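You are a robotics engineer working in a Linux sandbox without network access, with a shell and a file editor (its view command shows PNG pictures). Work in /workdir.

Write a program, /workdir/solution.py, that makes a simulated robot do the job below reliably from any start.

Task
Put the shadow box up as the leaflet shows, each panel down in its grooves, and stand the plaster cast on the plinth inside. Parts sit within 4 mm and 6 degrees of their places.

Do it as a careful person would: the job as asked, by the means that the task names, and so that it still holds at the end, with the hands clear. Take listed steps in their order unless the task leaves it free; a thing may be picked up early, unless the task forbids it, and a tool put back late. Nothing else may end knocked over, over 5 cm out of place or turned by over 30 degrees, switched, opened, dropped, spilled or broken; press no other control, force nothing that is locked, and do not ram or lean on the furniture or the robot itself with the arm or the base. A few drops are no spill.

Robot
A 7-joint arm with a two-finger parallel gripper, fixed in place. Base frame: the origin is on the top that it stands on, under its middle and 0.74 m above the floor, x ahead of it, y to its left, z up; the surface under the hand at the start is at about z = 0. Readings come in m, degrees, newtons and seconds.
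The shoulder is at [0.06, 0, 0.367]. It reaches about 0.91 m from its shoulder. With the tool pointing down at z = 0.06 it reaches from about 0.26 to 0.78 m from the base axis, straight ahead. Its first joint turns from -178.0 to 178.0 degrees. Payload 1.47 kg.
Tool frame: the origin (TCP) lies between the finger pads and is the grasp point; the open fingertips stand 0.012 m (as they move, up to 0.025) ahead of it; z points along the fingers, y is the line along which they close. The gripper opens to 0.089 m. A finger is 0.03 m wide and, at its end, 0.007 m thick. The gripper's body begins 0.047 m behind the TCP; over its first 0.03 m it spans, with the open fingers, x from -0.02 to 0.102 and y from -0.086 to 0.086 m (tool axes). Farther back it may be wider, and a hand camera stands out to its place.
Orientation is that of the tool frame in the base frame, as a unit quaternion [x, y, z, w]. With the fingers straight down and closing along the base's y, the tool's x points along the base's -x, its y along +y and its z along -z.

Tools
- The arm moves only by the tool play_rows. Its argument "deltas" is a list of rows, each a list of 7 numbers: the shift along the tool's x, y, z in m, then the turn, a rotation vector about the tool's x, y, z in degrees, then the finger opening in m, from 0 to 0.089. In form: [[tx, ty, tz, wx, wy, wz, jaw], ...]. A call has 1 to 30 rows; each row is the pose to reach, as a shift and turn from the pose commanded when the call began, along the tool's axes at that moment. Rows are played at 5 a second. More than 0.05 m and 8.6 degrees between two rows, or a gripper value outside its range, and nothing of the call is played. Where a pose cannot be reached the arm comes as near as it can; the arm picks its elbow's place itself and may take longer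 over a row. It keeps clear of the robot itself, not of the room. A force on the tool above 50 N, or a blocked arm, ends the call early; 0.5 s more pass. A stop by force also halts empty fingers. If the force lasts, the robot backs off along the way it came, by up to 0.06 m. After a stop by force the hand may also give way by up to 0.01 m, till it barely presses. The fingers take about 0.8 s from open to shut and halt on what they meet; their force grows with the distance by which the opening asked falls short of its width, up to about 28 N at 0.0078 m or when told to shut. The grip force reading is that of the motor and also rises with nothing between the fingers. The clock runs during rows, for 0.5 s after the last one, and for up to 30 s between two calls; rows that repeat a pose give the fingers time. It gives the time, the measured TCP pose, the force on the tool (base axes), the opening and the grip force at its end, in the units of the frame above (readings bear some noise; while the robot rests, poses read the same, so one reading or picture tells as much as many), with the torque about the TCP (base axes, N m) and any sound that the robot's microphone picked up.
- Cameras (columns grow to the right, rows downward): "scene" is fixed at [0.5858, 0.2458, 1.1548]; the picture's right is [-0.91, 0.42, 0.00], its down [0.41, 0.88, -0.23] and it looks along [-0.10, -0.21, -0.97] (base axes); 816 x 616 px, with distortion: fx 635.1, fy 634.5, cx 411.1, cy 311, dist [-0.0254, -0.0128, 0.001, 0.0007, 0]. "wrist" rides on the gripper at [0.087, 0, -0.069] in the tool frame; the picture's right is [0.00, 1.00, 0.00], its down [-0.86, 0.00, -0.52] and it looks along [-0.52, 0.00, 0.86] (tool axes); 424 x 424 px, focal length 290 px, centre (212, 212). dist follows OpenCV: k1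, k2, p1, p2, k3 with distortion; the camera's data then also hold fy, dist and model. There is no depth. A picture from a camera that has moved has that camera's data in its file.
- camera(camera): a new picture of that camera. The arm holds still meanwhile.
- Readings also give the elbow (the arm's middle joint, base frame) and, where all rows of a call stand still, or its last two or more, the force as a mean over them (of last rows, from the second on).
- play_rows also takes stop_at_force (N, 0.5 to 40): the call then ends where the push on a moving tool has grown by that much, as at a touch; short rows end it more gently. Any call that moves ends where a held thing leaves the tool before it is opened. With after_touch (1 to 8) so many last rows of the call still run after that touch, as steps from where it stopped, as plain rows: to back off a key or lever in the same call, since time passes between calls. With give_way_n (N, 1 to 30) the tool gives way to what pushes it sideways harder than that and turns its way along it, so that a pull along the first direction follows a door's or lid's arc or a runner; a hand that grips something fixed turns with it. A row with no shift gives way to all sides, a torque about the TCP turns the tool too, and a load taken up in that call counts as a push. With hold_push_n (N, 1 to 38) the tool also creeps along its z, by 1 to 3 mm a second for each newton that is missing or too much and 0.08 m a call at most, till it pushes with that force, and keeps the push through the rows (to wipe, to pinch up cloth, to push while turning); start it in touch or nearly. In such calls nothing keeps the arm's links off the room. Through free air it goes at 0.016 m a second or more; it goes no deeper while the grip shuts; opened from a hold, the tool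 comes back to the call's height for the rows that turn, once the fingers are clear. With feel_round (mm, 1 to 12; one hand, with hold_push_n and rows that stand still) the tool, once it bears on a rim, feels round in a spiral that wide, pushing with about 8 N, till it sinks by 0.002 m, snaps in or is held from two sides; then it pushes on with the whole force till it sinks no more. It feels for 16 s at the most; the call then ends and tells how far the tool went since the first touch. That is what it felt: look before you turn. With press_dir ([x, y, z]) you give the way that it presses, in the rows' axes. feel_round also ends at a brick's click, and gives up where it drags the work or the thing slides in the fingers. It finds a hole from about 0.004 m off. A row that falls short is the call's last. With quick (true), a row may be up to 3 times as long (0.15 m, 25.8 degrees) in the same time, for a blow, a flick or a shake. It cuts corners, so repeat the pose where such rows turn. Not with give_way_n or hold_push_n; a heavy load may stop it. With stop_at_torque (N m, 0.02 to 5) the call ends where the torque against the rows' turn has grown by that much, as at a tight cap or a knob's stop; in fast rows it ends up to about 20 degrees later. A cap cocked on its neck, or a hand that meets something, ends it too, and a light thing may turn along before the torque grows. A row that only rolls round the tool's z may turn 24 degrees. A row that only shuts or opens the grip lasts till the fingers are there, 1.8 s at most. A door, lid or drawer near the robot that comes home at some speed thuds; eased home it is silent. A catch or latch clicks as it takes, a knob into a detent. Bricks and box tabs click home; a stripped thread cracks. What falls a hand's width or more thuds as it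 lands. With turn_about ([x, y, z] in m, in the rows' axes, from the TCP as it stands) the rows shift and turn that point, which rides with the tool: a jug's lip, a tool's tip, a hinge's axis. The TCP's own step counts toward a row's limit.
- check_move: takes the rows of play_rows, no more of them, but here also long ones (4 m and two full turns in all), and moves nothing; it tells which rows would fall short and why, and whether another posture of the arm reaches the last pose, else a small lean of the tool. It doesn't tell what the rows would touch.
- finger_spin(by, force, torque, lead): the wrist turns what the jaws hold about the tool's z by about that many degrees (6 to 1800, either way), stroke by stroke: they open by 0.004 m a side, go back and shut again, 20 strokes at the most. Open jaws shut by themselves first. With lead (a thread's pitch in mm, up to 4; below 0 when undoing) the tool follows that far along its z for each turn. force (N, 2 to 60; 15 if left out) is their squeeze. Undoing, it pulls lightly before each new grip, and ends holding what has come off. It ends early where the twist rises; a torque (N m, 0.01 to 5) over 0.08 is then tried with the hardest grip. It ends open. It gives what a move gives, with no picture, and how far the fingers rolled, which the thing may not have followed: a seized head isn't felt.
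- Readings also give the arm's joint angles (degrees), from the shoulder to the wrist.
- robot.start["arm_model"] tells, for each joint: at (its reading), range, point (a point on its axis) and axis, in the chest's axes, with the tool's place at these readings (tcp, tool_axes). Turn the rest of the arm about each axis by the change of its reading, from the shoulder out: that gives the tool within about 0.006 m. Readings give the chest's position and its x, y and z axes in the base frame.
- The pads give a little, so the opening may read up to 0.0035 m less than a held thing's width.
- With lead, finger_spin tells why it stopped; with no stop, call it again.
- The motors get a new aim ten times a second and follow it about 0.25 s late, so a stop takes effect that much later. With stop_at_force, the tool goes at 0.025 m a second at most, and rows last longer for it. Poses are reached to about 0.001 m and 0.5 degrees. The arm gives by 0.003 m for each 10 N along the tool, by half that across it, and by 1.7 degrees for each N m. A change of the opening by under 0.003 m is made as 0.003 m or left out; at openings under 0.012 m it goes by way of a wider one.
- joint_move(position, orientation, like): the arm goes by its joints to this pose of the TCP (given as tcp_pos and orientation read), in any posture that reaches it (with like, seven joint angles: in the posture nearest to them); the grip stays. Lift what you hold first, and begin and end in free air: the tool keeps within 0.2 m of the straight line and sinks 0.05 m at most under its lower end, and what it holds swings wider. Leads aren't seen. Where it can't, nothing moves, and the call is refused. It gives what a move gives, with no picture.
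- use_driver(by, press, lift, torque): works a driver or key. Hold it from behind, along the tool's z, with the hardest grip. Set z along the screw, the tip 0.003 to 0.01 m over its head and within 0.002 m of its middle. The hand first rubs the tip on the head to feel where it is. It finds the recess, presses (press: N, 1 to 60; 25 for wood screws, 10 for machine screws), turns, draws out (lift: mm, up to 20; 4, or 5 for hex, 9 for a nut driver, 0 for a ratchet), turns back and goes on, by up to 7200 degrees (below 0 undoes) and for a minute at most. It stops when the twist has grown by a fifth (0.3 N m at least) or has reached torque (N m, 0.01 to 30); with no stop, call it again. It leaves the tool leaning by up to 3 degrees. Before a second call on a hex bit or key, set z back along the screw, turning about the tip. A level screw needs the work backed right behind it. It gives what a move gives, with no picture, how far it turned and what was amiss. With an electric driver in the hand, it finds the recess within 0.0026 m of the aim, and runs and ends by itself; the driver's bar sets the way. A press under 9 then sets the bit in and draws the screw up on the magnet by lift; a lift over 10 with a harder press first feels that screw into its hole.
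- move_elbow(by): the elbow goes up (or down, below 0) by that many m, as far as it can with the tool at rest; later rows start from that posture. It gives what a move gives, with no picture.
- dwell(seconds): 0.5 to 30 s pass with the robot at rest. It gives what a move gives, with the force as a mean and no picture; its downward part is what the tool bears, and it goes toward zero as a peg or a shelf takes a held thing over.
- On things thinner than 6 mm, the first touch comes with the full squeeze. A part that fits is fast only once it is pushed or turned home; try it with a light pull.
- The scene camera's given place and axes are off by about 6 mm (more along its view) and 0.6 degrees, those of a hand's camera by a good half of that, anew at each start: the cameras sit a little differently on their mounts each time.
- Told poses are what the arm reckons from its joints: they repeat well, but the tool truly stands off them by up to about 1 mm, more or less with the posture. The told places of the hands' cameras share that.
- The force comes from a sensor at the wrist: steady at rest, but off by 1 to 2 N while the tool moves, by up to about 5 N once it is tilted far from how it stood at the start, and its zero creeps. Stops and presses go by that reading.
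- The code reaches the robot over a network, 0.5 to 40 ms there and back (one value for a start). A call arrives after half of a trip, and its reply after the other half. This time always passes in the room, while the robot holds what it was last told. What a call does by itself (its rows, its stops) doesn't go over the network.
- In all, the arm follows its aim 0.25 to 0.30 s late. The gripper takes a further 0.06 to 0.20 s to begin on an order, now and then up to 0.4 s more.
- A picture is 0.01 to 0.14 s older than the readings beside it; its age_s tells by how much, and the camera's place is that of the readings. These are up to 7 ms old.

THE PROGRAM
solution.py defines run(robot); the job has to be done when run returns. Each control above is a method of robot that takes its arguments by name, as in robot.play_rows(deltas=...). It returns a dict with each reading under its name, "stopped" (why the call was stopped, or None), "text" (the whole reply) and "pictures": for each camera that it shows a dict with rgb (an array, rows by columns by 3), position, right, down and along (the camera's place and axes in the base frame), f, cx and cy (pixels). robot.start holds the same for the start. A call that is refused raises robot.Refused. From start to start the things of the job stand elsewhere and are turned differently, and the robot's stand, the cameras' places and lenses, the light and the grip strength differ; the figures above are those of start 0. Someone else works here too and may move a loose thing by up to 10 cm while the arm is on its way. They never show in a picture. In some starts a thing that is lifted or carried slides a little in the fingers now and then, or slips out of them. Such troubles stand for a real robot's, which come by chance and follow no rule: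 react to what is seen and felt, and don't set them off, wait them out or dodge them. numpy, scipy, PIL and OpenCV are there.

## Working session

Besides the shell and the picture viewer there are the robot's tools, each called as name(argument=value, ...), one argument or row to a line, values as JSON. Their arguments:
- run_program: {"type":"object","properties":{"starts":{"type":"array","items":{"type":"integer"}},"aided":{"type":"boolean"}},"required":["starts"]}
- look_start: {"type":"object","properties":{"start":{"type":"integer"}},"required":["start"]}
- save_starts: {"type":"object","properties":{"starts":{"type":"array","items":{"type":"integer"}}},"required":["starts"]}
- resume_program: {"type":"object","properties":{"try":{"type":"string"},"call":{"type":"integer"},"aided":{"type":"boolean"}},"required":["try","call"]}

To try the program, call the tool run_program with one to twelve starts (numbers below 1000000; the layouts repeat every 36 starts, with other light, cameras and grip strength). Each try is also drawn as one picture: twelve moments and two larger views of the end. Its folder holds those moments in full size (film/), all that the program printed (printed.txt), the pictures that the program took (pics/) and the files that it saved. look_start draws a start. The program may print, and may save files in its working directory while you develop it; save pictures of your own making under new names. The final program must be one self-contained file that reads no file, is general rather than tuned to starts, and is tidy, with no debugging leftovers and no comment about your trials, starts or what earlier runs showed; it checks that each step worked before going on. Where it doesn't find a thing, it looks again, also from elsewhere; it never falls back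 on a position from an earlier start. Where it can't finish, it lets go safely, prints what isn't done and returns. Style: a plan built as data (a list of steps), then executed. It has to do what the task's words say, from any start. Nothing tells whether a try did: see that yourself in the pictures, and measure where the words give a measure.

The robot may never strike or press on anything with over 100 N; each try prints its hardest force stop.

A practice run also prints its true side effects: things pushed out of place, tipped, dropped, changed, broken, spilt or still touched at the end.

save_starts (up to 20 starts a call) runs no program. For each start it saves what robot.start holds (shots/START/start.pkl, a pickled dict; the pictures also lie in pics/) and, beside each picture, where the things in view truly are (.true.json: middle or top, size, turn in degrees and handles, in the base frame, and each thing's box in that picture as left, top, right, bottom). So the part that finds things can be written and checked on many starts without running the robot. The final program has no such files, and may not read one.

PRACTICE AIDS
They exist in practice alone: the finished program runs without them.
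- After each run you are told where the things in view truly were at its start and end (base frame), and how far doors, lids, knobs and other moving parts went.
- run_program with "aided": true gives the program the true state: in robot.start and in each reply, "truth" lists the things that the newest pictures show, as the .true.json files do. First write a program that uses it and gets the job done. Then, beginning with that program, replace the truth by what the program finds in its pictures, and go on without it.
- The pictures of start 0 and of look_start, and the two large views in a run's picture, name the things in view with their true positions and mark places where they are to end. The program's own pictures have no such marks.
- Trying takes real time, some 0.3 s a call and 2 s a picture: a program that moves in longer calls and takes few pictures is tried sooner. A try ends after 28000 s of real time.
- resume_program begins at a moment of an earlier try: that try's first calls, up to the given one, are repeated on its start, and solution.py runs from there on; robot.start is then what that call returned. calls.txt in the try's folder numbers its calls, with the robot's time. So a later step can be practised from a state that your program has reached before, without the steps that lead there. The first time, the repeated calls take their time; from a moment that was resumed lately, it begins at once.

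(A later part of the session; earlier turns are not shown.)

```bash
cd /workdir; cat src/35_finder.py src/40_arm.py
```

```text
# ---------------------------------------------------------------- finding things

DIRECTIONS = 16


def tint(image):
    """Redness, blueness and lightness of each pixel."""
    red, green, blue = np.log(cv2.GaussianBlur(image, (0, 0), 0.7) + 6).transpose(2, 0, 1)
    return np.dstack([red - green, blue - green, (red + green + blue) / 3])


class Scan:
    """A view made ready for searching: its colours, its edges by direction and the depth of what is known."""

    def __init__(self, view, grey):
        self.view, self.tint = view, tint(view.image) - grey
        across, down = gradient(view.image, 0.7)
        steep, angle = (across ** 2 + down ** 2) ** 2, np.arctan2(down, across)
        self.contrast = [steep / (steep + 3.5 ** 4) * np.cos(angle - np.float32(2 * np.pi * k / DIRECTIONS)) ** 8
                         for k in range(DIRECTIONS // 2)]
        columns, rows = np.meshgrid(*(np.arange(1, size, 3) for size in view.size))
        self.rays = np.dstack([(np.dstack([columns, rows]) - view.centre) / view.focal, np.ones(rows.shape)])
        self.depth, self.owner = np.full(rows.shape, np.inf, np.float32), np.full(rows.shape, None)
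        self.cover(STAND.shape, np.eye(4), 6 * MM)
        self.cover(finger_shape(view.opening), view.tool, 2 * MM)
        self.cover(view.hand, view.tool, 0.0)

    def cover(self, shape, frame, grow=1.5 * MM):
        camera = inv(frame) @ self.view.camera
        depth = shape.entry(camera[:3, 3], self.rays.reshape(-1, 3) @ camera[:3, :3].T, grow)
        depth = np.where(depth > 0, depth, np.inf).reshape(self.depth.shape)
        self.owner[depth < self.depth] = shape
        self.depth = np.minimum(self.depth, depth)

    def prepare(self, kind):
        """Marks the edges that have the kind's colour on their inner side, but for those of known look-alikes."""
        low, high = kind.colour.T.astype(np.float32)
        beyond = np.maximum(low - self.tint, self.tint - high) / np.float32([0.04, 0.04, 0.2])
        known = np.any([self.owner == other.shape for other in (kind, LEAFLET, STAND)], 0)
        self.colour = np.clip(1 - beyond.max(2), 0, 1) * cv2.resize(np.float32(~known), tuple(self.view.size))
        self.outlines = []
        for k in range(DIRECTIONS):
            way = np.array([np.cos(2 * np.pi * k / DIRECTIONS), np.sin(2 * np.pi * k / DIRECTIONS)])
            inner = [cv2.warpAffine(self.colour, np.c_[np.eye(2), way * reach], tuple(self.view.size)) for reach in (1, 3)]
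            self.outlines.append(self.contrast[k % (DIRECTIONS // 2)] * np.maximum(*inner))

    def widen(self, metres, distance):
        """Lets edges count from about this far off."""
        radius = int(np.clip(round(metres * self.view.focal / distance), 1, 10))
        disc = cv2.getStructuringElement(cv2.MORPH_ELLIPSE, (2 * radius + 1,) * 2)
        self.maps = np.array([cv2.GaussianBlur(cv2.dilate(outline, disc), (0, 0), radius / 2) for outline in self.outlines])

    def pixels(self, points):
        """Row and column of points given in the camera's frame, and whether nothing known hides them."""
        pixels = self.view.focal * points[:, :2] / np.maximum(points[:, 2:], 0.01) + (self.view.centre + 0.5).astype(np.float32)
        columns, rows = np.clip(pixels, 0, self.view.size - 2).astype(np.int32).T
        inside = (columns > 0) & (rows > 0) & (columns < self.view.size[0] - 2) & (rows < self.view.size[1] - 2)
        return rows, columns, inside & (points[:, 2] < self.depth[rows // 3, columns // 3])

    def coloured(self, points):
        """1 where points have the colour looked for, -1 where they haven't, 0 where they are hidden."""
        rows, columns, seen = self.pixels(apply(inv(self.view.camera), points))
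        return seen * (2 * cv2.dilate(self.colour, np.ones((5, 5)))[rows, columns] - 1)

    def merit(self, kind, frames):
        """For each pose, the share of the kind's outline that is seen, less a part of that which is missing."""
        middles, runs, firsts, seconds = kind.creases
        seen = (inv(self.view.camera) @ frames).astype(np.float32)
        axes, places = seen[:, :3, :3], seen[:, :3, 3]
        eyes = -np.einsum("nji,nj->ni", axes, places)
        facing = eyes @ firsts.T > (middles * firsts).sum(1)
        which, piece = np.nonzero(facing != (eyes @ seconds.T > (middles * seconds).sum(1)))
        points, runs = ((axes.reshape(-1, 3) @ local.T).reshape(len(axes), 3, -1)[which, :, piece] for local in (middles, runs))
        points += places[which]
        outward = np.cross(points, runs)[:, :2] * np.where(facing[which, piece], 1, -1).astype(np.float32)[:, None]
        lengths = np.hypot(*outward.T) / np.maximum(points[:, 2], 0.01) ** 2
        direction = np.rint(np.arctan2(outward[:, 1], outward[:, 0]) * (DIRECTIONS / 2 / np.pi)).astype(np.int32) % DIRECTIONS
        rows, columns, visible = self.pixels(points)
        gains = lengths * visible * (self.maps[direction, rows, columns] - 0.25)
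        return np.bincount(which, gains, len(frames)) / (np.bincount(which, lengths, len(frames)) + 1e-9)


class Finder:
    """Searches a set of views for things, taking account of what the known ones hide."""

    def __init__(self, views, grey, solids):
        self.views, self.scans, self.solids = views, [Scan(view, grey) for view in views], []
        self.random = np.random.default_rng(0)
        for solid in solids:
            self.add(solid)

    def add(self, solid):
        self.solids.append(solid)
        for scan in self.scans:
            scan.cover(*solid)

    def merits(self, kind, frames, blur):
        total = np.zeros(len(frames))
        middles = frames[:, :3] @ np.r_[kind.middle, 1]
        for scan in self.scans:
            near = np.nonzero(scan.view.in_frame(scan.view.project(middles), -60))[0]
            if len(near):
                scan.widen(blur, np.median(np.linalg.norm(middles[near] - scan.view.camera[:3, 3], axis=1)))
                for chunk in np.array_split(near, len(near) // 8000 + 1):
                    total[chunk] += np.maximum(scan.merit(kind, frames[chunk]), -0.1)
        return total

    def guesses(self, kind, rests, spots):
        """Poses at the spots where the thing's middle would have its colour."""
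        found = []
        for lying, yaws in rests:
            places = np.c_[spots, np.full(len(spots), apply(lying, kind.middle)[2])]
            votes = np.array([scan.coloured(places) for scan in self.scans])
            places = spots[np.maximum(votes, 0).sum(0) + 0.4 * np.minimum(votes, 0).sum(0) > 0.3]
            for yaw in range(0, yaws, 9):
                frames = np.repeat([turn("z", yaw) @ lying], len(places), 0)
                frames[:, :2, 3] += places
                found.append(frames)
        return np.concatenate(found)

    def jitter(self, kind, frames, count, leeway):
        steps = self.random.normal(size=(len(frames) * count, 6)) * leeway
        steps[::count] = 0
        frames = np.repeat(frames, count, 0)
        middles = frames[:, :3] @ np.r_[kind.middle, 1]
        frames[:, :3, :3] = Rotation.from_rotvec(steps[:, 3:]).as_matrix() @ frames[:, :3, :3]
        frames[:, :3, 3] = middles + steps[:, :3] - frames[:, :3, :3] @ kind.middle
        return frames

    def free(self, kind, frames):
        """Which poses keep the thing out of the table and out of the known things."""
        points = (frames[:, None, :3] @ np.c_[kind.core, np.ones(len(kind.core))][..., None])[..., 0]
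        inside = points[..., 2] < -2 * MM
        for shape, frame in self.solids:
            inside |= shape.distance(apply(inv(frame), points.reshape(-1, 3))).reshape(inside.shape) < 1.5 * MM
        return inside.mean(1) < 0.2

    def locate(self, kind, rests, spots, slack=0.6):
        """The likeliest pose of a thing of this kind, and its merit; slack widens the heights and tilts tried."""
        for scan in self.scans:
            scan.prepare(kind)
        frames = self.guesses(kind, rests, spots)
        leeway = spread((4, 4, 1.5 * slack), (1.5 * slack, 1.5 * slack, 4))
        for blur, keep, count, scale in ((7, 800, 16, 1), (4, 100, 60, 0.7), (2.5, 30, 100, 0.4), (1.5, 12, 100, 0.2), (1.5, 4, 1, 0)):
            merits = self.merits(kind, frames, blur * MM)
            best = np.argsort(-merits)[:3000]
            best = best[self.free(kind, frames[best])]
            if not len(best):
                return None, 0.0
            cells = np.rint(frames[best, :2] @ np.r_[kind.middle, 1] / 0.02).astype(int) @ [1000, 1]
            best = best[np.tril(cells[:, None] == cells, -1).sum(1) < keep // 4][:keep]
            frames = self.jitter(kind, frames[best], count, leeway * scale)
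        return frames[0], merits[best[0]]


def spots_near(centre, radius):
    """A grid of places on the table, within the arm's reach."""
    ticks = np.arange(-radius, radius, 0.01)
    spots = np.stack(np.meshgrid(ticks, ticks), -1).reshape(-1, 2)
    spots = spots[np.hypot(*spots.T) < radius] + centre[:2]
    return spots[np.hypot(*spots.T) < 0.92]
# ---------------------------------------------------------------- the arm

EASY = 5.0


class Trouble(Exception):
    """A step didn't work out."""


class Refusal(Trouble):
    """The robot wouldn't make a move."""


class Kinematics:
    """Picks postures with the elbow up and the joints clear of their limits."""

    def __init__(self, start):
        model = start["arm_model"]
        chest = pose(start["chest position"], np.transpose(start["chest axes"]))
        self.at = np.radians(model["at"])
        self.limits = np.radians(model["range"]) + np.radians([4, -4])
        self.points = apply(chest, model["point"])
        self.axes = unit(np.array(model["axis"]) @ chest[:3, :3].T)
        self.tool = chest @ pose(model["tcp"], Rotation.from_matrix(np.transpose(model["tool_axes"])).as_matrix())

    def forward(self, joints):
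        """The tool's pose, and a point and the direction of each joint's axis."""
        rotation, offset, points, axes = np.eye(3), np.zeros(3), np.empty((7, 3)), np.empty((7, 3))
        for i, angle in enumerate(joints - self.at):
            points[i], axes[i] = rotation @ self.points[i] + offset, rotation @ self.axes[i]
            rotation = rotation @ cv2.Rodrigues(self.axes[i] * angle)[0]
            offset = points[i] - rotation @ self.points[i]
        return pose(offset, rotation) @ self.tool, points, axes

    def forearm(self, joints):
        """Points along the middle of the forearm, from the wrist to the elbow."""
        _, points, axes = self.forward(joints)
        return np.r_[points[4] - np.arange(0, 0.3, 0.04)[:, None] * axes[4], points[3:4]]

    def descend(self, target, joints):
        scale = np.array([1, 1, 1, 0.3, 0.3, 0.3])
        low, high = self.limits.T
        for _ in range(30):
            frame, points, axes = self.forward(joints)
            miss = scale * np.append(target[:3, 3] - frame[:3, 3], cv2.Rodrigues(target[:3, :3] @ frame[:3, :3].T)[0])
            if miss @ miss < (0.3 * MM) ** 2:
                return joints
            slopes = np.hstack([np.cross(axes, frame[:3, 3] - points), axes]).T * scale[:, None]
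            for _ in range(2):
                step = slopes.T @ np.linalg.solve(slopes @ slopes.T + 3e-4 * np.eye(6), miss)
                slopes[:, (step < 0) & (joints <= low) | (step > 0) & (joints >= high)] = 0
            joints = np.clip(joints + step * min(1, 0.5 / (abs(step).max() + 1e-9)), low, high)
        return None

    @staticmethod
    def strain(joints):
        """Grows with a swung elbow, a stretched or folded arm and a wrist that is straight or near its limits."""
        j = np.degrees(joints)
        return (abs(j[2]) / 60 + abs(j[4]) / 120 + 4 * (abs(j[4]) > 120) + max(0, 48 - j[3]) / 12 + max(0, j[3] - 163) / 5
                + max(0, -50 - j[1]) / 10 + max(0, abs(j[6]) - 150) / 15 + max(0, -75 - j[5]) / 10 + max(0, 17 - abs(j[5])) / 5)

    def plan(self, *targets):
        """The strain and the joint angles of the easiest posture that reaches all these poses in turn.

        Close to the base the wrist may have to be flipped, so that the hand hangs in under the forearm."""
        wrist = targets[0][:3, 3] - 0.25 * targets[0][:3, 2] - self.points[0]
        azimuth = heading(wrist)
        roll = wrap(azimuth - heading(targets[0][:3, 1]) - 90)
        seeds = [(0, [azimuth, 10, 0, 115, 0, 55, np.clip(roll, -160, 160)])]
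        seeds += [(0.8, [azimuth - swing, 10, swing, 115, 0, 55, roll if abs(roll) < 120 else 150 * np.sign(swing)])
                  for swing in (35, -35)]
        if min(np.hypot(*target[:2, 3]) for target in targets) < 0.32:
            seeds += [(6, [azimuth + 30 * side, -15, -30 * side, 140, 160 * side, -55, wrap(roll + 195 * side)]) for side in (1, -1)]
        best = np.inf, None
        for least, seed in seeds:
            postures = [np.radians(seed)]
            for target in targets:
                if best[0] > least and postures[-1] is not None:
                    postures.append(self.descend(target, postures[-1]))
            if len(postures) > 1 and postures[-1] is not None:
                whirl = np.degrees(np.ptp([joints[4] for joints in postures[1:]]))
                best = min(best, (max(map(self.strain, postures[1:])) + max(0, whirl - 15) / 12, postures[1:]), key=lambda way: way[0])
        return best

    def posture(self, *targets):
        postures = self.plan(*targets)[1]
        if postures is None:
            raise Trouble("a pose is out of reach")
        return np.degrees(postures[0])


class Arm:
    """Moves the robot and keeps its latest readings."""

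    def __init__(self, robot):
        self.robot = robot
        self.state = robot.start
        self.kinematics = Kinematics(robot.start)
        self.jaw = min(robot.start["opening"], 0.089)
        self.mount_error = np.eye(4)
        self.bias = np.zeros(3)
        self.aim = self.tool

    @property
    def tool(self):
        """The tool's pose, reckoned like the places of the camera."""
        return pose(self.state["tcp_pos"] + self.bias, Rotation.from_quat(self.state["orientation"]).as_matrix())

    @property
    def opening(self):
        return self.state["opening"]

    def look(self):
        view = View(self.robot.camera(camera="wrist")["pictures"]["wrist"], self.opening, self.mount_error)
        change = view.tool[:3, 3] - self.tool[:3, 3]
        self.bias, self.aim = self.bias + change, pose(change) @ self.aim
        return view

    def rest(self, seconds=0.5):
        """Waits, and gives the mean force meanwhile."""
        self.state = self.robot.dwell(seconds=seconds)
        return np.array(self.state.get("mean force", self.state["force"]))

    @property
    def joints(self):
        return np.array(self.state["joint angles"])

    def reach(self, target, joints):
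        """Goes to a pose by the joints, through free air; gives the reason if it was stopped."""
        try:
            self.state = self.robot.joint_move(position=(target[:3, 3] - self.bias).tolist(),
                                               orientation=Rotation.from_matrix(target[:3, :3]).as_quat().tolist(),
                                               like=joints.tolist())
        except self.robot.Refused as refusal:
            raise Refusal(f"a move was refused ({refusal})") from None
        self.aim = self.tool if self.state["stopped"] else target
        return self.state["stopped"]

    def swing(self, target, *later):
        """Goes to a pose by the joints, in a posture that also reaches the later poses."""
        return self.reach(target, self.kinematics.posture(target, *later))

    def stages(self, end):
        """Joint angles in short steps towards quite another posture, with the arm held high and the wrist nearly straight."""
        start, azimuth = self.joints, heading(self.tool[:3, 3])
        marks, stages = [start], []
        if abs(start[2]) > 70:
            marks += [[start[0], 0, start[2], 105, *start[4:]], [wrap(start[0] + start[2]), 0, 0, 105, *start[4:]]]
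        for share, side in ((0, start), (0.5, start), (0.5, end), (1, end)):
            between = np.clip(start + share * (end - start), -166, 166)
            marks.append([azimuth, -20, 0, 130, between[4], 20 * np.sign(side[5]), between[6]])
        for last, mark in zip(marks, marks[1:]):
            stages += list(np.linspace(last, mark, int(abs(np.subtract(mark, last))[:4].max() / 65) + 2)[1:])
        return stages

    def play(self, steps, **options):
        """Plays rows and keeps track of the pose that is commanded after them."""
        self.state = self.robot.play_rows(deltas=[[*map(float, step[:3]), *np.degrees(step[3:]).tolist(), float(self.jaw)]
                                                  for step in steps], **options)
        stopped, last = self.state["stopped"], steps[-1]
        if "hold_push_n" in options:
            self.aim = self.tool
        elif not stopped:
            self.aim = twist(untwist(self.aim @ twist(last)))
            if apart(self.aim, self.tool, 8, 4) > 1:
                stopped, self.aim = "the arm fell short", self.tool
        elif "on the row's line" in stopped:
            self.aim = self.aim @ twist(last * (apply(inv(self.aim), self.tool[:3, 3]) @ last[:3]) / (last[:3] @ last[:3]))
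        else:
            self.aim = self.tool
        return stopped

    def glide(self, target, speed=0.15, **options):
        """Goes straight to a pose; gives the reason if it was stopped."""
        step = untwist(inv(self.aim) @ target)
        rows = int(max(np.linalg.norm(step[:3]) / min(speed / 5, 0.045), np.linalg.norm(step[3:]) / (7 * DEG))) + 1
        if rows > 30:
            return self.glide(self.aim @ twist(step / 2), speed, **options) or self.glide(target, speed, **options)
        return self.play(step * np.linspace(0, 1, rows + 1)[1:, None], **options)

    def line(self, target, *later):
        """Poses along the straight way to a pose, with the hand rolling the way that its last joint allows."""
        start, joints = self.aim, self.kinematics.posture(target, *later)
        allowed = heading(target[:3, 3]) - heading(start[:3, 3]) - joints[6] + self.joints[6]
        roll = allowed + wrap(heading(target[:3, 1]) - heading(start[:3, 1]) - allowed)
        tip = untwist(turn("z", -roll) @ target @ inv(start))[3:]
        way = target[:3, 3] - start[:3, 3]
        count = int(max(np.linalg.norm(way) / 0.025, np.hypot(roll, np.linalg.norm(tip) / DEG) / 7)) + 1
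        return [upright(start[:3, 3] + s * way, s * roll) @ twist(np.r_[0, 0, 0, s * tip]) @ pose(axes=start[:3, :3])
                for s in np.linspace(0, 1, count + 1)]

    def rows(self, poses):
        """Poses in short steps through all of these."""
        rows = []
        for last, target in zip([self.aim, *poses], poses):
            step = untwist(inv(last) @ target)
            count = int(max(np.linalg.norm(step[:3]) / 0.035, np.linalg.norm(step[3:]) / (7.5 * DEG))) + 1
            rows += [last @ twist(step * s) for s in np.linspace(0, 1, count + 1)[1:]]
        return rows

    def can_follow(self, poses):
        """Whether the arm can go through these poses from its posture without straining or whirling a joint."""
        joints = np.radians(self.joints)
        for row in self.rows(poses):
            before, joints = joints, self.kinematics.descend(row, joints)
            if joints is None or abs(joints - before).max() > 17 * DEG or self.kinematics.strain(joints) > EASY:
                return False
        return True

    def follow(self, poses):
        """Goes through a row of poses; gives the reason if it was stopped."""
        rows = self.rows(poses)
        for first in range(0, len(rows), 23):
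            stopped = self.play([untwist(inv(self.aim) @ row) for row in rows[first:first + 23]])
            if stopped:
                return stopped
        return None

    def set_jaw(self, opening):
        self.jaw = float(np.clip(opening, 0, 0.089))
        self.play(np.zeros((2, 6)))
```

```bash
cd /workdir; cat src/50_bench.py src/60_planner.py
```

```text
# ---------------------------------------------------------------- what stands where

class Thing:
    """Something on the table. Its pose is None while it is missing; step is the step that it has fulfilled."""

    def __init__(self, kind, frame=None):
        self.kind, self.pose, self.step, self.views, self.astray = kind, frame, None, [], False

    @property
    def solid(self):
        return self.kind.shape, self.pose

    @property
    def middle(self):
        return apply(self.pose, self.kind.middle)


def near(kind, frame, place, metres, degrees):
    """Whether a part at this pose sits at that place, in any of the turns that leave it the same."""
    if np.linalg.norm(apply(frame, kind.middle) - apply(place, kind.middle)) > metres:
        return False
    if len(kind.turns) == len(ROUND):
        return tilt(inv(place) @ frame) < degrees
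    return any(np.linalg.norm(untwist(inv(place @ spin) @ frame)[3:]) < degrees * DEG for spin in kind.turns)


class Bench:
    """All that is known of the things on the table."""

    def __init__(self):
        self.floor, self.leaflet = Thing(FLOOR), Thing(LEAFLET)
        self.parts = [Thing(kind) for kind in KIT]
        self.fixtures = [Thing(STAND, np.eye(4))]
        self.boards, self.grey = [], None

    def others(self, *but):
        things = [*self.fixtures, self.leaflet, self.floor, *self.parts]
        return [thing for thing in things if thing.pose is not None and thing not in but]

    def solids(self, *but):
        return [thing.solid for thing in self.others(*but)]

    def obstacles(self, *but):
        return np.concatenate([apply(thing.pose, thing.kind.skin) for thing in self.others(*but)])

    def ground(self, points):
        """The height of the table or board under each point."""
        heights = np.zeros(len(points))
        for frame, half in self.boards:
            heights[(abs(apply(inv(frame), points)[:, :2]) < half).all(1)] = BOARD_TOP
        return heights

    def on_table(self, points):
        """Which points lie among the things that stand on the table, and so surely over it."""
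        outlines = [apply(frame, np.c_[rectangle(*2 * half), np.zeros(4)]) for frame, half in self.boards]
        outlines += [apply(thing.pose, thing.kind.shape.corners) for thing in (self.floor, self.fixtures[0])]
        sides = ConvexHull(np.concatenate(outlines)[:, :2]).equations
        return (points[..., :2] @ sides[:, :2].T + sides[:, 2]).max(-1) < 0

    def built(self):
        return [part for part in self.parts if part.step]

    def undone(self):
        return [step for step in PLAN if all(part.step is not step for part in self.parts)]

    def move_floor(self, frame):
        for part in self.built():
            part.pose = frame @ inv(self.floor.pose) @ part.pose
        self.floor.pose = frame

    def identify(self, thing, views, leeway, ways):
        """Fits a thing to the views in each of these turns, which look alike, and gives the best fit."""
        if thing.kind in PANELS and tilt(thing.pose) < 5:
            leeway = leeway * [1, 1, 0.05, 0.5, 0.1, 1]
        axes = upright(thing.middle, heading(thing.pose[:3, 0]))
        return max((fit(views, [(thing.kind.shape, thing.pose @ way)], leeway, self.solids(thing), axes) for way in ways),
                   key=lambda result: result.score)

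    def calibrate(self, views):
        """Fits the floor and the camera's seat on the hand together, beginning from several seats."""
        mount_error, outcomes = views[0].mount_error, []
        for x, y in itertools.product((-4 * MM, 0, 4 * MM), repeat=2):
            mount_error[:] = shift(x, y)
            result = fit(views, [self.floor.solid], spread((5, 5, 0.3), (0.03, 0.03, 2)),
                         mount_leeway=spread((2.5, 2.5, 5), (0.4, 0.4, 0.4)), widths=(6, 4, 2.5, 1.5, 0.9, 0.6))
            outcomes.append((result, mount_error.copy()))
        result, mount_error[:] = max(outcomes, key=lambda outcome: outcome[0].score)
        trace("cal", result, mount_error, [round(outcome[0].share, 2) for outcome in outcomes])
        self.floor.pose = result.pose
        self.floor.pose = self.identify(self.floor, views, spread((1, 1, 0.05), (0.02, 0.02, 0.3)), FLOOR.twins).pose

    def find(self, finder, thing, spots, fallen=False):
        """Searches for a missing thing and notes its pose if it shows."""
        kind = thing.kind
        ways = kind.rests + kind.falls if fallen else kind.rests
        frame, merit = finder.locate(kind, ways, spots, 2.0 if fallen else 0.6)
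        trace("find", kind.name, float(merit), frame)
        if merit < 0.35:
            return
        thing.pose = frame
        if kind in PANELS and not fallen:
            thing.pose = upright((*frame[:2, 3], kind.rests[0][0][2, 3]), heading(frame[:3, 0]))
        if kind is FLOOR:
            thing.pose = upright((*frame[:2, 3], FLOOR_TOP), heading(frame[:3, 0]))
            thing.pose = self.identify(thing, finder.views, spread((5, 5, 0.1), (0.02, 0.02, 2)), kind.twins).pose
        elif kind is not LEAFLET:
            ends = [pose(2 * kind.middle) @ turn("x", 180) @ way for way in kind.twins if kind in POSTS and tilt(frame) > 40]
            result = self.identify(thing, finder.views, spread((3, 3, 3), (3, 2, 3)), kind.twins + ends)
            trace("   fit", result, result.pose)
            thing.pose = result.pose if result.share > 0.35 and (not fallen or finder.free(kind, result.pose[None])[0]) else None
        if thing.pose is not None and kind in PANELS and thing.pose[2, 2] < 0:
            thing.pose = thing.pose @ pose(2 * kind.middle) @ turn("x", 180)
        if thing.pose is not None:
            finder.add(thing.solid)
            thing.views, thing.astray = finder.views if fallen else [], fallen

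    def add_fixtures(self, finder, kind):
        """Notes the holders of the panels, or the rack of the posts, once those have been found in them."""
        fixtures = []
        standing = [part for part in self.parts if part.pose is not None]
        if kind is WHITE_PANEL:
            for panel in (part for part in standing if part.kind in PANELS):
                ground = upright(panel.middle * [1, 1, 0], heading(panel.pose[:3, 0]))
                fixtures += [Thing(HOLDER, ground @ shift(side * panel.kind.skin[:, 0].max())) for side in (-0.6, 0.6)]
        feet = np.array([part.middle * [1, 1, 0] for part in standing if part.kind in POSTS])
        if kind is CORNER_POST and len(feet) == 4:
            fixtures.append(Thing(RACK, upright(feet.mean(0), heading(np.linalg.svd(feet - feet.mean(0))[2][0]))))
        for fixture in fixtures:
            self.fixtures.append(fixture)
            finder.add(fixture.solid)

    def find_boards(self, finder):
        ticks = np.arange(-1, 1, 0.005)
        points = np.stack(np.meshgrid(ticks, ticks, [BOARD_TOP]), -1).reshape(-1, 3)
        votes = np.zeros(len(points))
        for scan in finder.scans:
            scan.prepare(BOARD)
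            votes += scan.coloured(points) * (np.linalg.norm(points - scan.view.camera[:3, 3], axis=1) < 0.9)
        blue = cv2.morphologyEx(np.uint8(votes > 0).reshape(len(ticks), -1), cv2.MORPH_OPEN, np.ones((3, 3)))
        blue = cv2.morphologyEx(blue, cv2.MORPH_CLOSE, np.ones((9, 9)))
        for outline in sorted(cv2.findContours(blue, cv2.RETR_EXTERNAL, cv2.CHAIN_APPROX_SIMPLE)[0], key=cv2.contourArea)[-2:]:
            middle, size, yaw = cv2.minAreaRect(np.float32(ticks[outline]))
            self.boards.append((upright((*middle, 0), yaw), np.array(size) / 2))
            trace("board", *self.boards[-1])

    def take_stock(self, views):
        """Finds the parts as they are laid out."""
        finder = Finder(views, self.grey, self.solids())
        self.find(finder, self.leaflet, spots_near(self.floor.middle, 0.65))
        for part in self.parts:
            self.find(finder, part, spots_near(self.floor.middle, 0.62))
            self.add_fixtures(finder, part.kind)
        self.find_boards(finder)

    def review(self, views, spots):
        """Checks the parts that may have moved against new views, and searches these spots for all that are missing."""
        for part in self.parts:
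            if part.pose is not None and (not part.step or part.kind is CAST):
                result = fit(views, [part.solid], spread((2, 2, 1), (0.5, 0.5, 1)), self.solids(part))
                trace("review", part.kind.name, result, inv(part.pose) @ result.pose)
                if result.sought > 18 and result.share < 0.35:
                    part.pose = part.step = None
        finder = Finder(views, self.grey, self.solids())
        for part in self.parts:
            if part.pose is None:
                self.find(finder, part, spots, fallen=True)
                self.judge(part)

    def judge(self, part):
        """Notes which step a part fulfils as it stands, if any, and gives that step."""
        part.step = None
        if part.pose is not None:
            part.step = next((step for step in self.undone() if step.kind is part.kind
                              and near(part.kind, part.pose, self.floor.pose @ step.place, 4 * MM, 6)), None)
        if part.step:
            part.pose, part.views = self.floor.pose @ part.step.place, []
        return part.step


# ---------------------------------------------------------------- choosing grips and ways

def approach(tool, distance):
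    """The pose from which the hand comes to this one: from above, and the last of the way along the fingers."""
    along = min(distance, 0.065)
    return shift(z=distance - along) @ tool @ shift(z=-along)


def squared(part):
    """The part's pose as the jaws will take it: a round part's y is level."""
    if part.kind not in (PLINTH, CAST):
        return part.pose
    z = part.pose[:3, 2]
    y = unit(np.cross(UP, z)) if tilt(part.pose) > 6 else unit(np.cross(z, [1, 0, 0]))
    return pose(part.pose[:3, 3], np.c_[np.cross(y, z), y, z])


def level(tool, middle, most):
    """Turns a grip about the part's middle till the jaws close level, if that takes at most so many degrees."""
    roll = np.degrees(np.arcsin(tool[2, 1]))
    if abs(roll) > most:
        return tool
    axis = unit(np.cross(tool[:3, 1], UP))
    return pose(middle) @ twist(np.r_[0, 0, 0, -roll * DEG * axis]) @ pose(-middle) @ tool


def room(solids, obstacles):
    """How far the obstacle points keep from the solids, up to 3 cm."""
    least = 0.03
    for shape, frame in solids:
        low, high = shape.bounds()
        points = apply(inv(frame), obstacles)
        least = shape.distance(points[((points > low - least) & (points < high + least)).all(1)]).min(initial=least)
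    return least


def settled(kind, frame):
    """The pose with the same axes in which a thing rests on the table at the origin."""
    frame = pose(axes=frame[:3, :3]) @ pose(-kind.middle)
    return shift(z=-apply(frame, kind.skin)[:, 2].min()) @ frame


class Grip:
    """A hold on a particular part, with the opening to come in with."""

    def __init__(self, part, hold, gap):
        self.part, self.hold, self.opening = part, hold, min(hold.span + 2 * gap, 0.089)

    def tool(self):
        kind = self.part.kind
        return level(squared(self.part) @ self.hold.way_in, self.part.middle, 0 if kind in PANELS else 20 if kind in (*POSTS, CAST) else 6)


class Planner:
    def __init__(self, arm, bench):
        self.arm, self.bench = arm, bench
        self.failed = []

    def awkwardness(self, tool, opening, obstacles, rise=0.11, most_strain=EASY):
        """The cost of bringing the tool to this pose; infinite if it can't be done."""
        hand = hand_shape(round(opening, 3))
        corners = apply(tool, hand.corners)
        if tool[2, 2] > -0.4 or (corners[:, 2] - self.bench.ground(corners)).min() < 0.5 * MM:
            return np.inf
        nearby, least = obstacles[np.linalg.norm(obstacles[:, :2] - tool[:2, 3], axis=1) < 0.3], np.inf
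        for back in (0, 0.015, 0.03, 0.05, 0.075, 0.11):
            least = min(least, room([(hand, approach(tool, back))], nearby))
            if least < 0.7 * MM:
                return np.inf
        strain, postures = self.arm.kinematics.plan(approach(tool, rise), tool)
        if strain > most_strain:
            return np.inf
        forearm = self.arm.kinematics.forearm(postures[-1])
        if min(forearm[:, 2].min(), cdist(forearm, obstacles[np.hypot(*obstacles[:, :2].T) > 0.13]).min()) < 0.075:
            return np.inf
        return strain + 3 * max(0, 1 - least / 0.012) ** 2

    def rate(self, part, hold, obstacles):
        """The cost of taking a part like this, with the fingers coming in closer to it where there is little room."""
        for extra, gap in enumerate((part.kind.gap, (part.kind.gap + 2.5 * MM) / 2, 2.5 * MM)):
            grip = Grip(part, hold, gap)
            tool = grip.tool()
            cost = self.awkwardness(tool, grip.opening, obstacles) + extra * 0.7
            if np.isfinite(cost):
                break
        if np.isfinite(cost) and (room([(hand_shape(round(grip.opening, 3)), hold.way_in)], part.kind.skin) < 0.5 * MM
                                  or room([(bite_shape(grip.opening, hold.width), tool)], obstacles) < 0):
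            cost = np.inf
        return cost + 4 * sum(apart(other, tool, 15, 25) < 1 for other in self.failed), grip

    def goal(self, step, part, in_hand, opening, known=None):
        """The cheapest of the turns in which the part may go to its place; a post may be parked there turned wrongly."""
        obstacles, known = self.bench.obstacles(part), {} if known is None else known
        ways = [(0, spin) for spin in step.kind.turns] + [(8 if tilt(part.pose) < 40 else 2, spin) for spin in step.kind.twins[1:] if step.kind in POSTS]
        least, best = np.inf, step.place
        for cost, spin in ways:
            if cost < least - 0.2:
                tool = self.bench.floor.pose @ step.place @ spin @ inv(in_hand)
                key = opening, *np.round(tool, 4).flat
                if key not in known:
                    known[key] = self.awkwardness(tool, opening, obstacles, max(0.11, step.kind.entry + 0.035), 2 * EASY)
                if cost + known[key] < least:
                    least, best = cost + known[key], step.place @ spin
        return least, best

    def choose(self, step, parts):
        """The easiest grip on one of these parts for a step, if there is any."""
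        least, best = np.inf, None
        for part in parts:
            obstacles, known = self.bench.obstacles(part), {}
            for hold in step.kind.holds:
                if hold.cost > least - 0.2:
                    break
                cost, grip = self.rate(part, hold, obstacles)
                cost += hold.cost
                if cost < least - 0.2 and hold.direct:
                    cost += self.goal(step, part, inv(hold.on_part), grip.opening, known)[0]
                if cost < least - 0.2:
                    least, best = cost, grip
        trace("choose", float(least), best and best.hold.way_in, best and best.opening, best and best.hold.direct)
        return best

    def berth(self, part, stance, opening, needs):
        """A free place nearby where a part can be set down in this stance and one tool pose of each group reached."""
        bench, here = self.bench, self.arm.tool[:3, 3]
        obstacles = bench.obstacles(part)
        flat = cKDTree(obstacles[:, :2])
        footprint = np.unique(np.round(apply(stance, part.kind.skin) * [1, 1, 0] / 0.012), axis=0) * 0.012
        spots = spots_near(here, 0.5)[::7]
        spots = spots[abs(np.hypot(*spots.T) - 0.48) < 0.17]
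        places = []
        for yaw in range(0, 360, 20):
            points = np.c_[spots, np.zeros(len(spots))][:, None] + apply(turn("z", yaw), footprint)
            clearance = np.minimum(flat.query(points[..., :2], distance_upper_bound=0.08)[0].min(1), 0.08)
            ground = bench.ground(points.reshape(-1, 3)).reshape(len(spots), -1)
            for i in np.nonzero((clearance > 0.02) & bench.on_table(points).all(1) & (np.ptp(ground, axis=1) == 0))[0]:
                place = upright((*spots[i], ground[i, 0]), yaw) @ stance
                twisting = abs(wrap(heading((place @ needs[0][0])[:3, 1]) - heading(self.arm.tool[:3, 1])))
                places.append((5 * np.linalg.norm(spots[i] - here[:2]) + 20 * (0.08 - clearance[i]) + twisting / 150, place))
        least, best = np.inf, None
        for cost, place in sorted(places, key=lambda way: way[0])[:900:3]:
            for tools in needs:
                if cost < least - 0.3:
                    cost += min(self.awkwardness(place @ tool, opening, obstacles) for tool in tools)
            if cost < least - 0.3:
                least, best = cost, place
        trace("berth", float(least), best, len(places))
        if best is None:
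            raise Trouble(f"there is no room to set the {part.kind.name} down")
        return best

    def clearing(self, part):
        """A short way along which a part can be dragged so that it has more room, and the tool's pose on top of it."""
        bench, (shape, frame) = self.bench, part.solid
        skin, obstacles = apply(frame, part.kind.skin), bench.obstacles(part)
        beside = obstacles[obstacles[:, 2] > skin[:, 2].min() + 5 * MM]
        grips = [Grip(part, hold, part.kind.gap) for hold in part.kind.holds[:40]]
        hands = [(hand_shape(round(grip.opening, 3)), grip.tool()) for grip in grips if grip.tool()[2, 2] < -0.4][:6]
        nearby = obstacles[np.linalg.norm(obstacles - part.middle, axis=1) < 0.35]
        now, ways = room([part.solid], beside), []
        for length, way in itertools.product((0.025, 0.045, 0.07, 0.1), (turn("z", yaw)[:3, 0] for yaw in range(0, 360, 20))):
            rooms = [room([(shape, pose(share * length * way) @ frame)], beside) for share in (0.15, 0.4, 0.7, 1)]
            if min(rooms) > min(now, 4 * MM) - MM and bench.on_table(part.middle + length * way):
                for_hand = max((room([(hand, pose(length * way) @ tool)], nearby) for hand, tool in hands), default=0)
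                ways.append((min(for_hand, 0.015) + 0.5 * rooms[-1] + 0.2 * rooms[1] - 0.1 * length, length * way))
        extent = (part.kind.skin[:, 0].max() - 0.015) * frame[:3, 0]
        pads = np.c_[rectangle(0.03, 0.014), np.full(4, fingertip(0))]
        for lean, (_, way) in itertools.product((0, 20, 35, 50), sorted(ways, key=lambda way: -way[0])[:6]):
            leaning, options = twist(np.r_[0, 0, 0, lean * DEG * unit(np.cross(UP, way))]), []
            for share, yaw in itertools.product((0, 0.5, -0.5, 0.9, -0.9), range(0, 360, 30)):
                tool, spot = leaning @ hand_pose((0, 0, 0), yaw), part.middle + share * extent
                tips = apply(tool, pads)
                spot[2] = skin[np.hypot(*(skin - spot)[:, :2].T) < 0.012, 2].max(initial=spot[2])
                tool = pose(spot - tips[tips[:, 2] < tips[:, 2].min() + 2 * MM].mean(0)) @ tool
                cost = self.awkwardness(tool, 0, obstacles)
                if np.isfinite(cost):
                    options.append((cost + self.awkwardness(pose(way) @ tool, 0, obstacles) + 2 * abs(share), tool))
            cost, tool = min(options, key=lambda option: option[0], default=(np.inf, None))
            if np.isfinite(cost):
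                return tool, way
        part.pose = None
        raise Trouble(f"there is no way to take the {part.kind.name}")

    def route(self, poses, held, in_hand):
        """Raises the poses of a straight way for the held part as far as the things in between ask."""
        target = poses[-1].copy()
        obstacles, hand = self.bench.obstacles(held), hand_shape(round(self.arm.opening, 3))
        heights = []
        for tool in poses:
            tool[2, 3] = min(poses[0][2, 3], target[2, 3]) if tool is not poses[0] else tool[2, 3]
            nearby = obstacles[np.linalg.norm(obstacles[:, :2] - tool[:2, 3], axis=1) < 0.3]
            tool[2, 3] += max(0, 0.04 - apply(tool @ in_hand, held.kind.skin)[:, 2].min())
            while room([(hand, tool), (held.kind.shape, tool @ in_hand)], nearby) < 0.025 and tool[2, 3] < 0.5:
                tool[2, 3] += 0.01
            heights.append(tool[2, 3])
        heights = maximum_filter1d(heights, 3)
        heights[-1] = max(heights[-1], target[2, 3])
        for tool, height in zip(poses, np.minimum(np.maximum.accumulate(heights), np.maximum.accumulate(heights[::-1])[::-1])):
            tool[2, 3] = height
        return poses + [target]
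```

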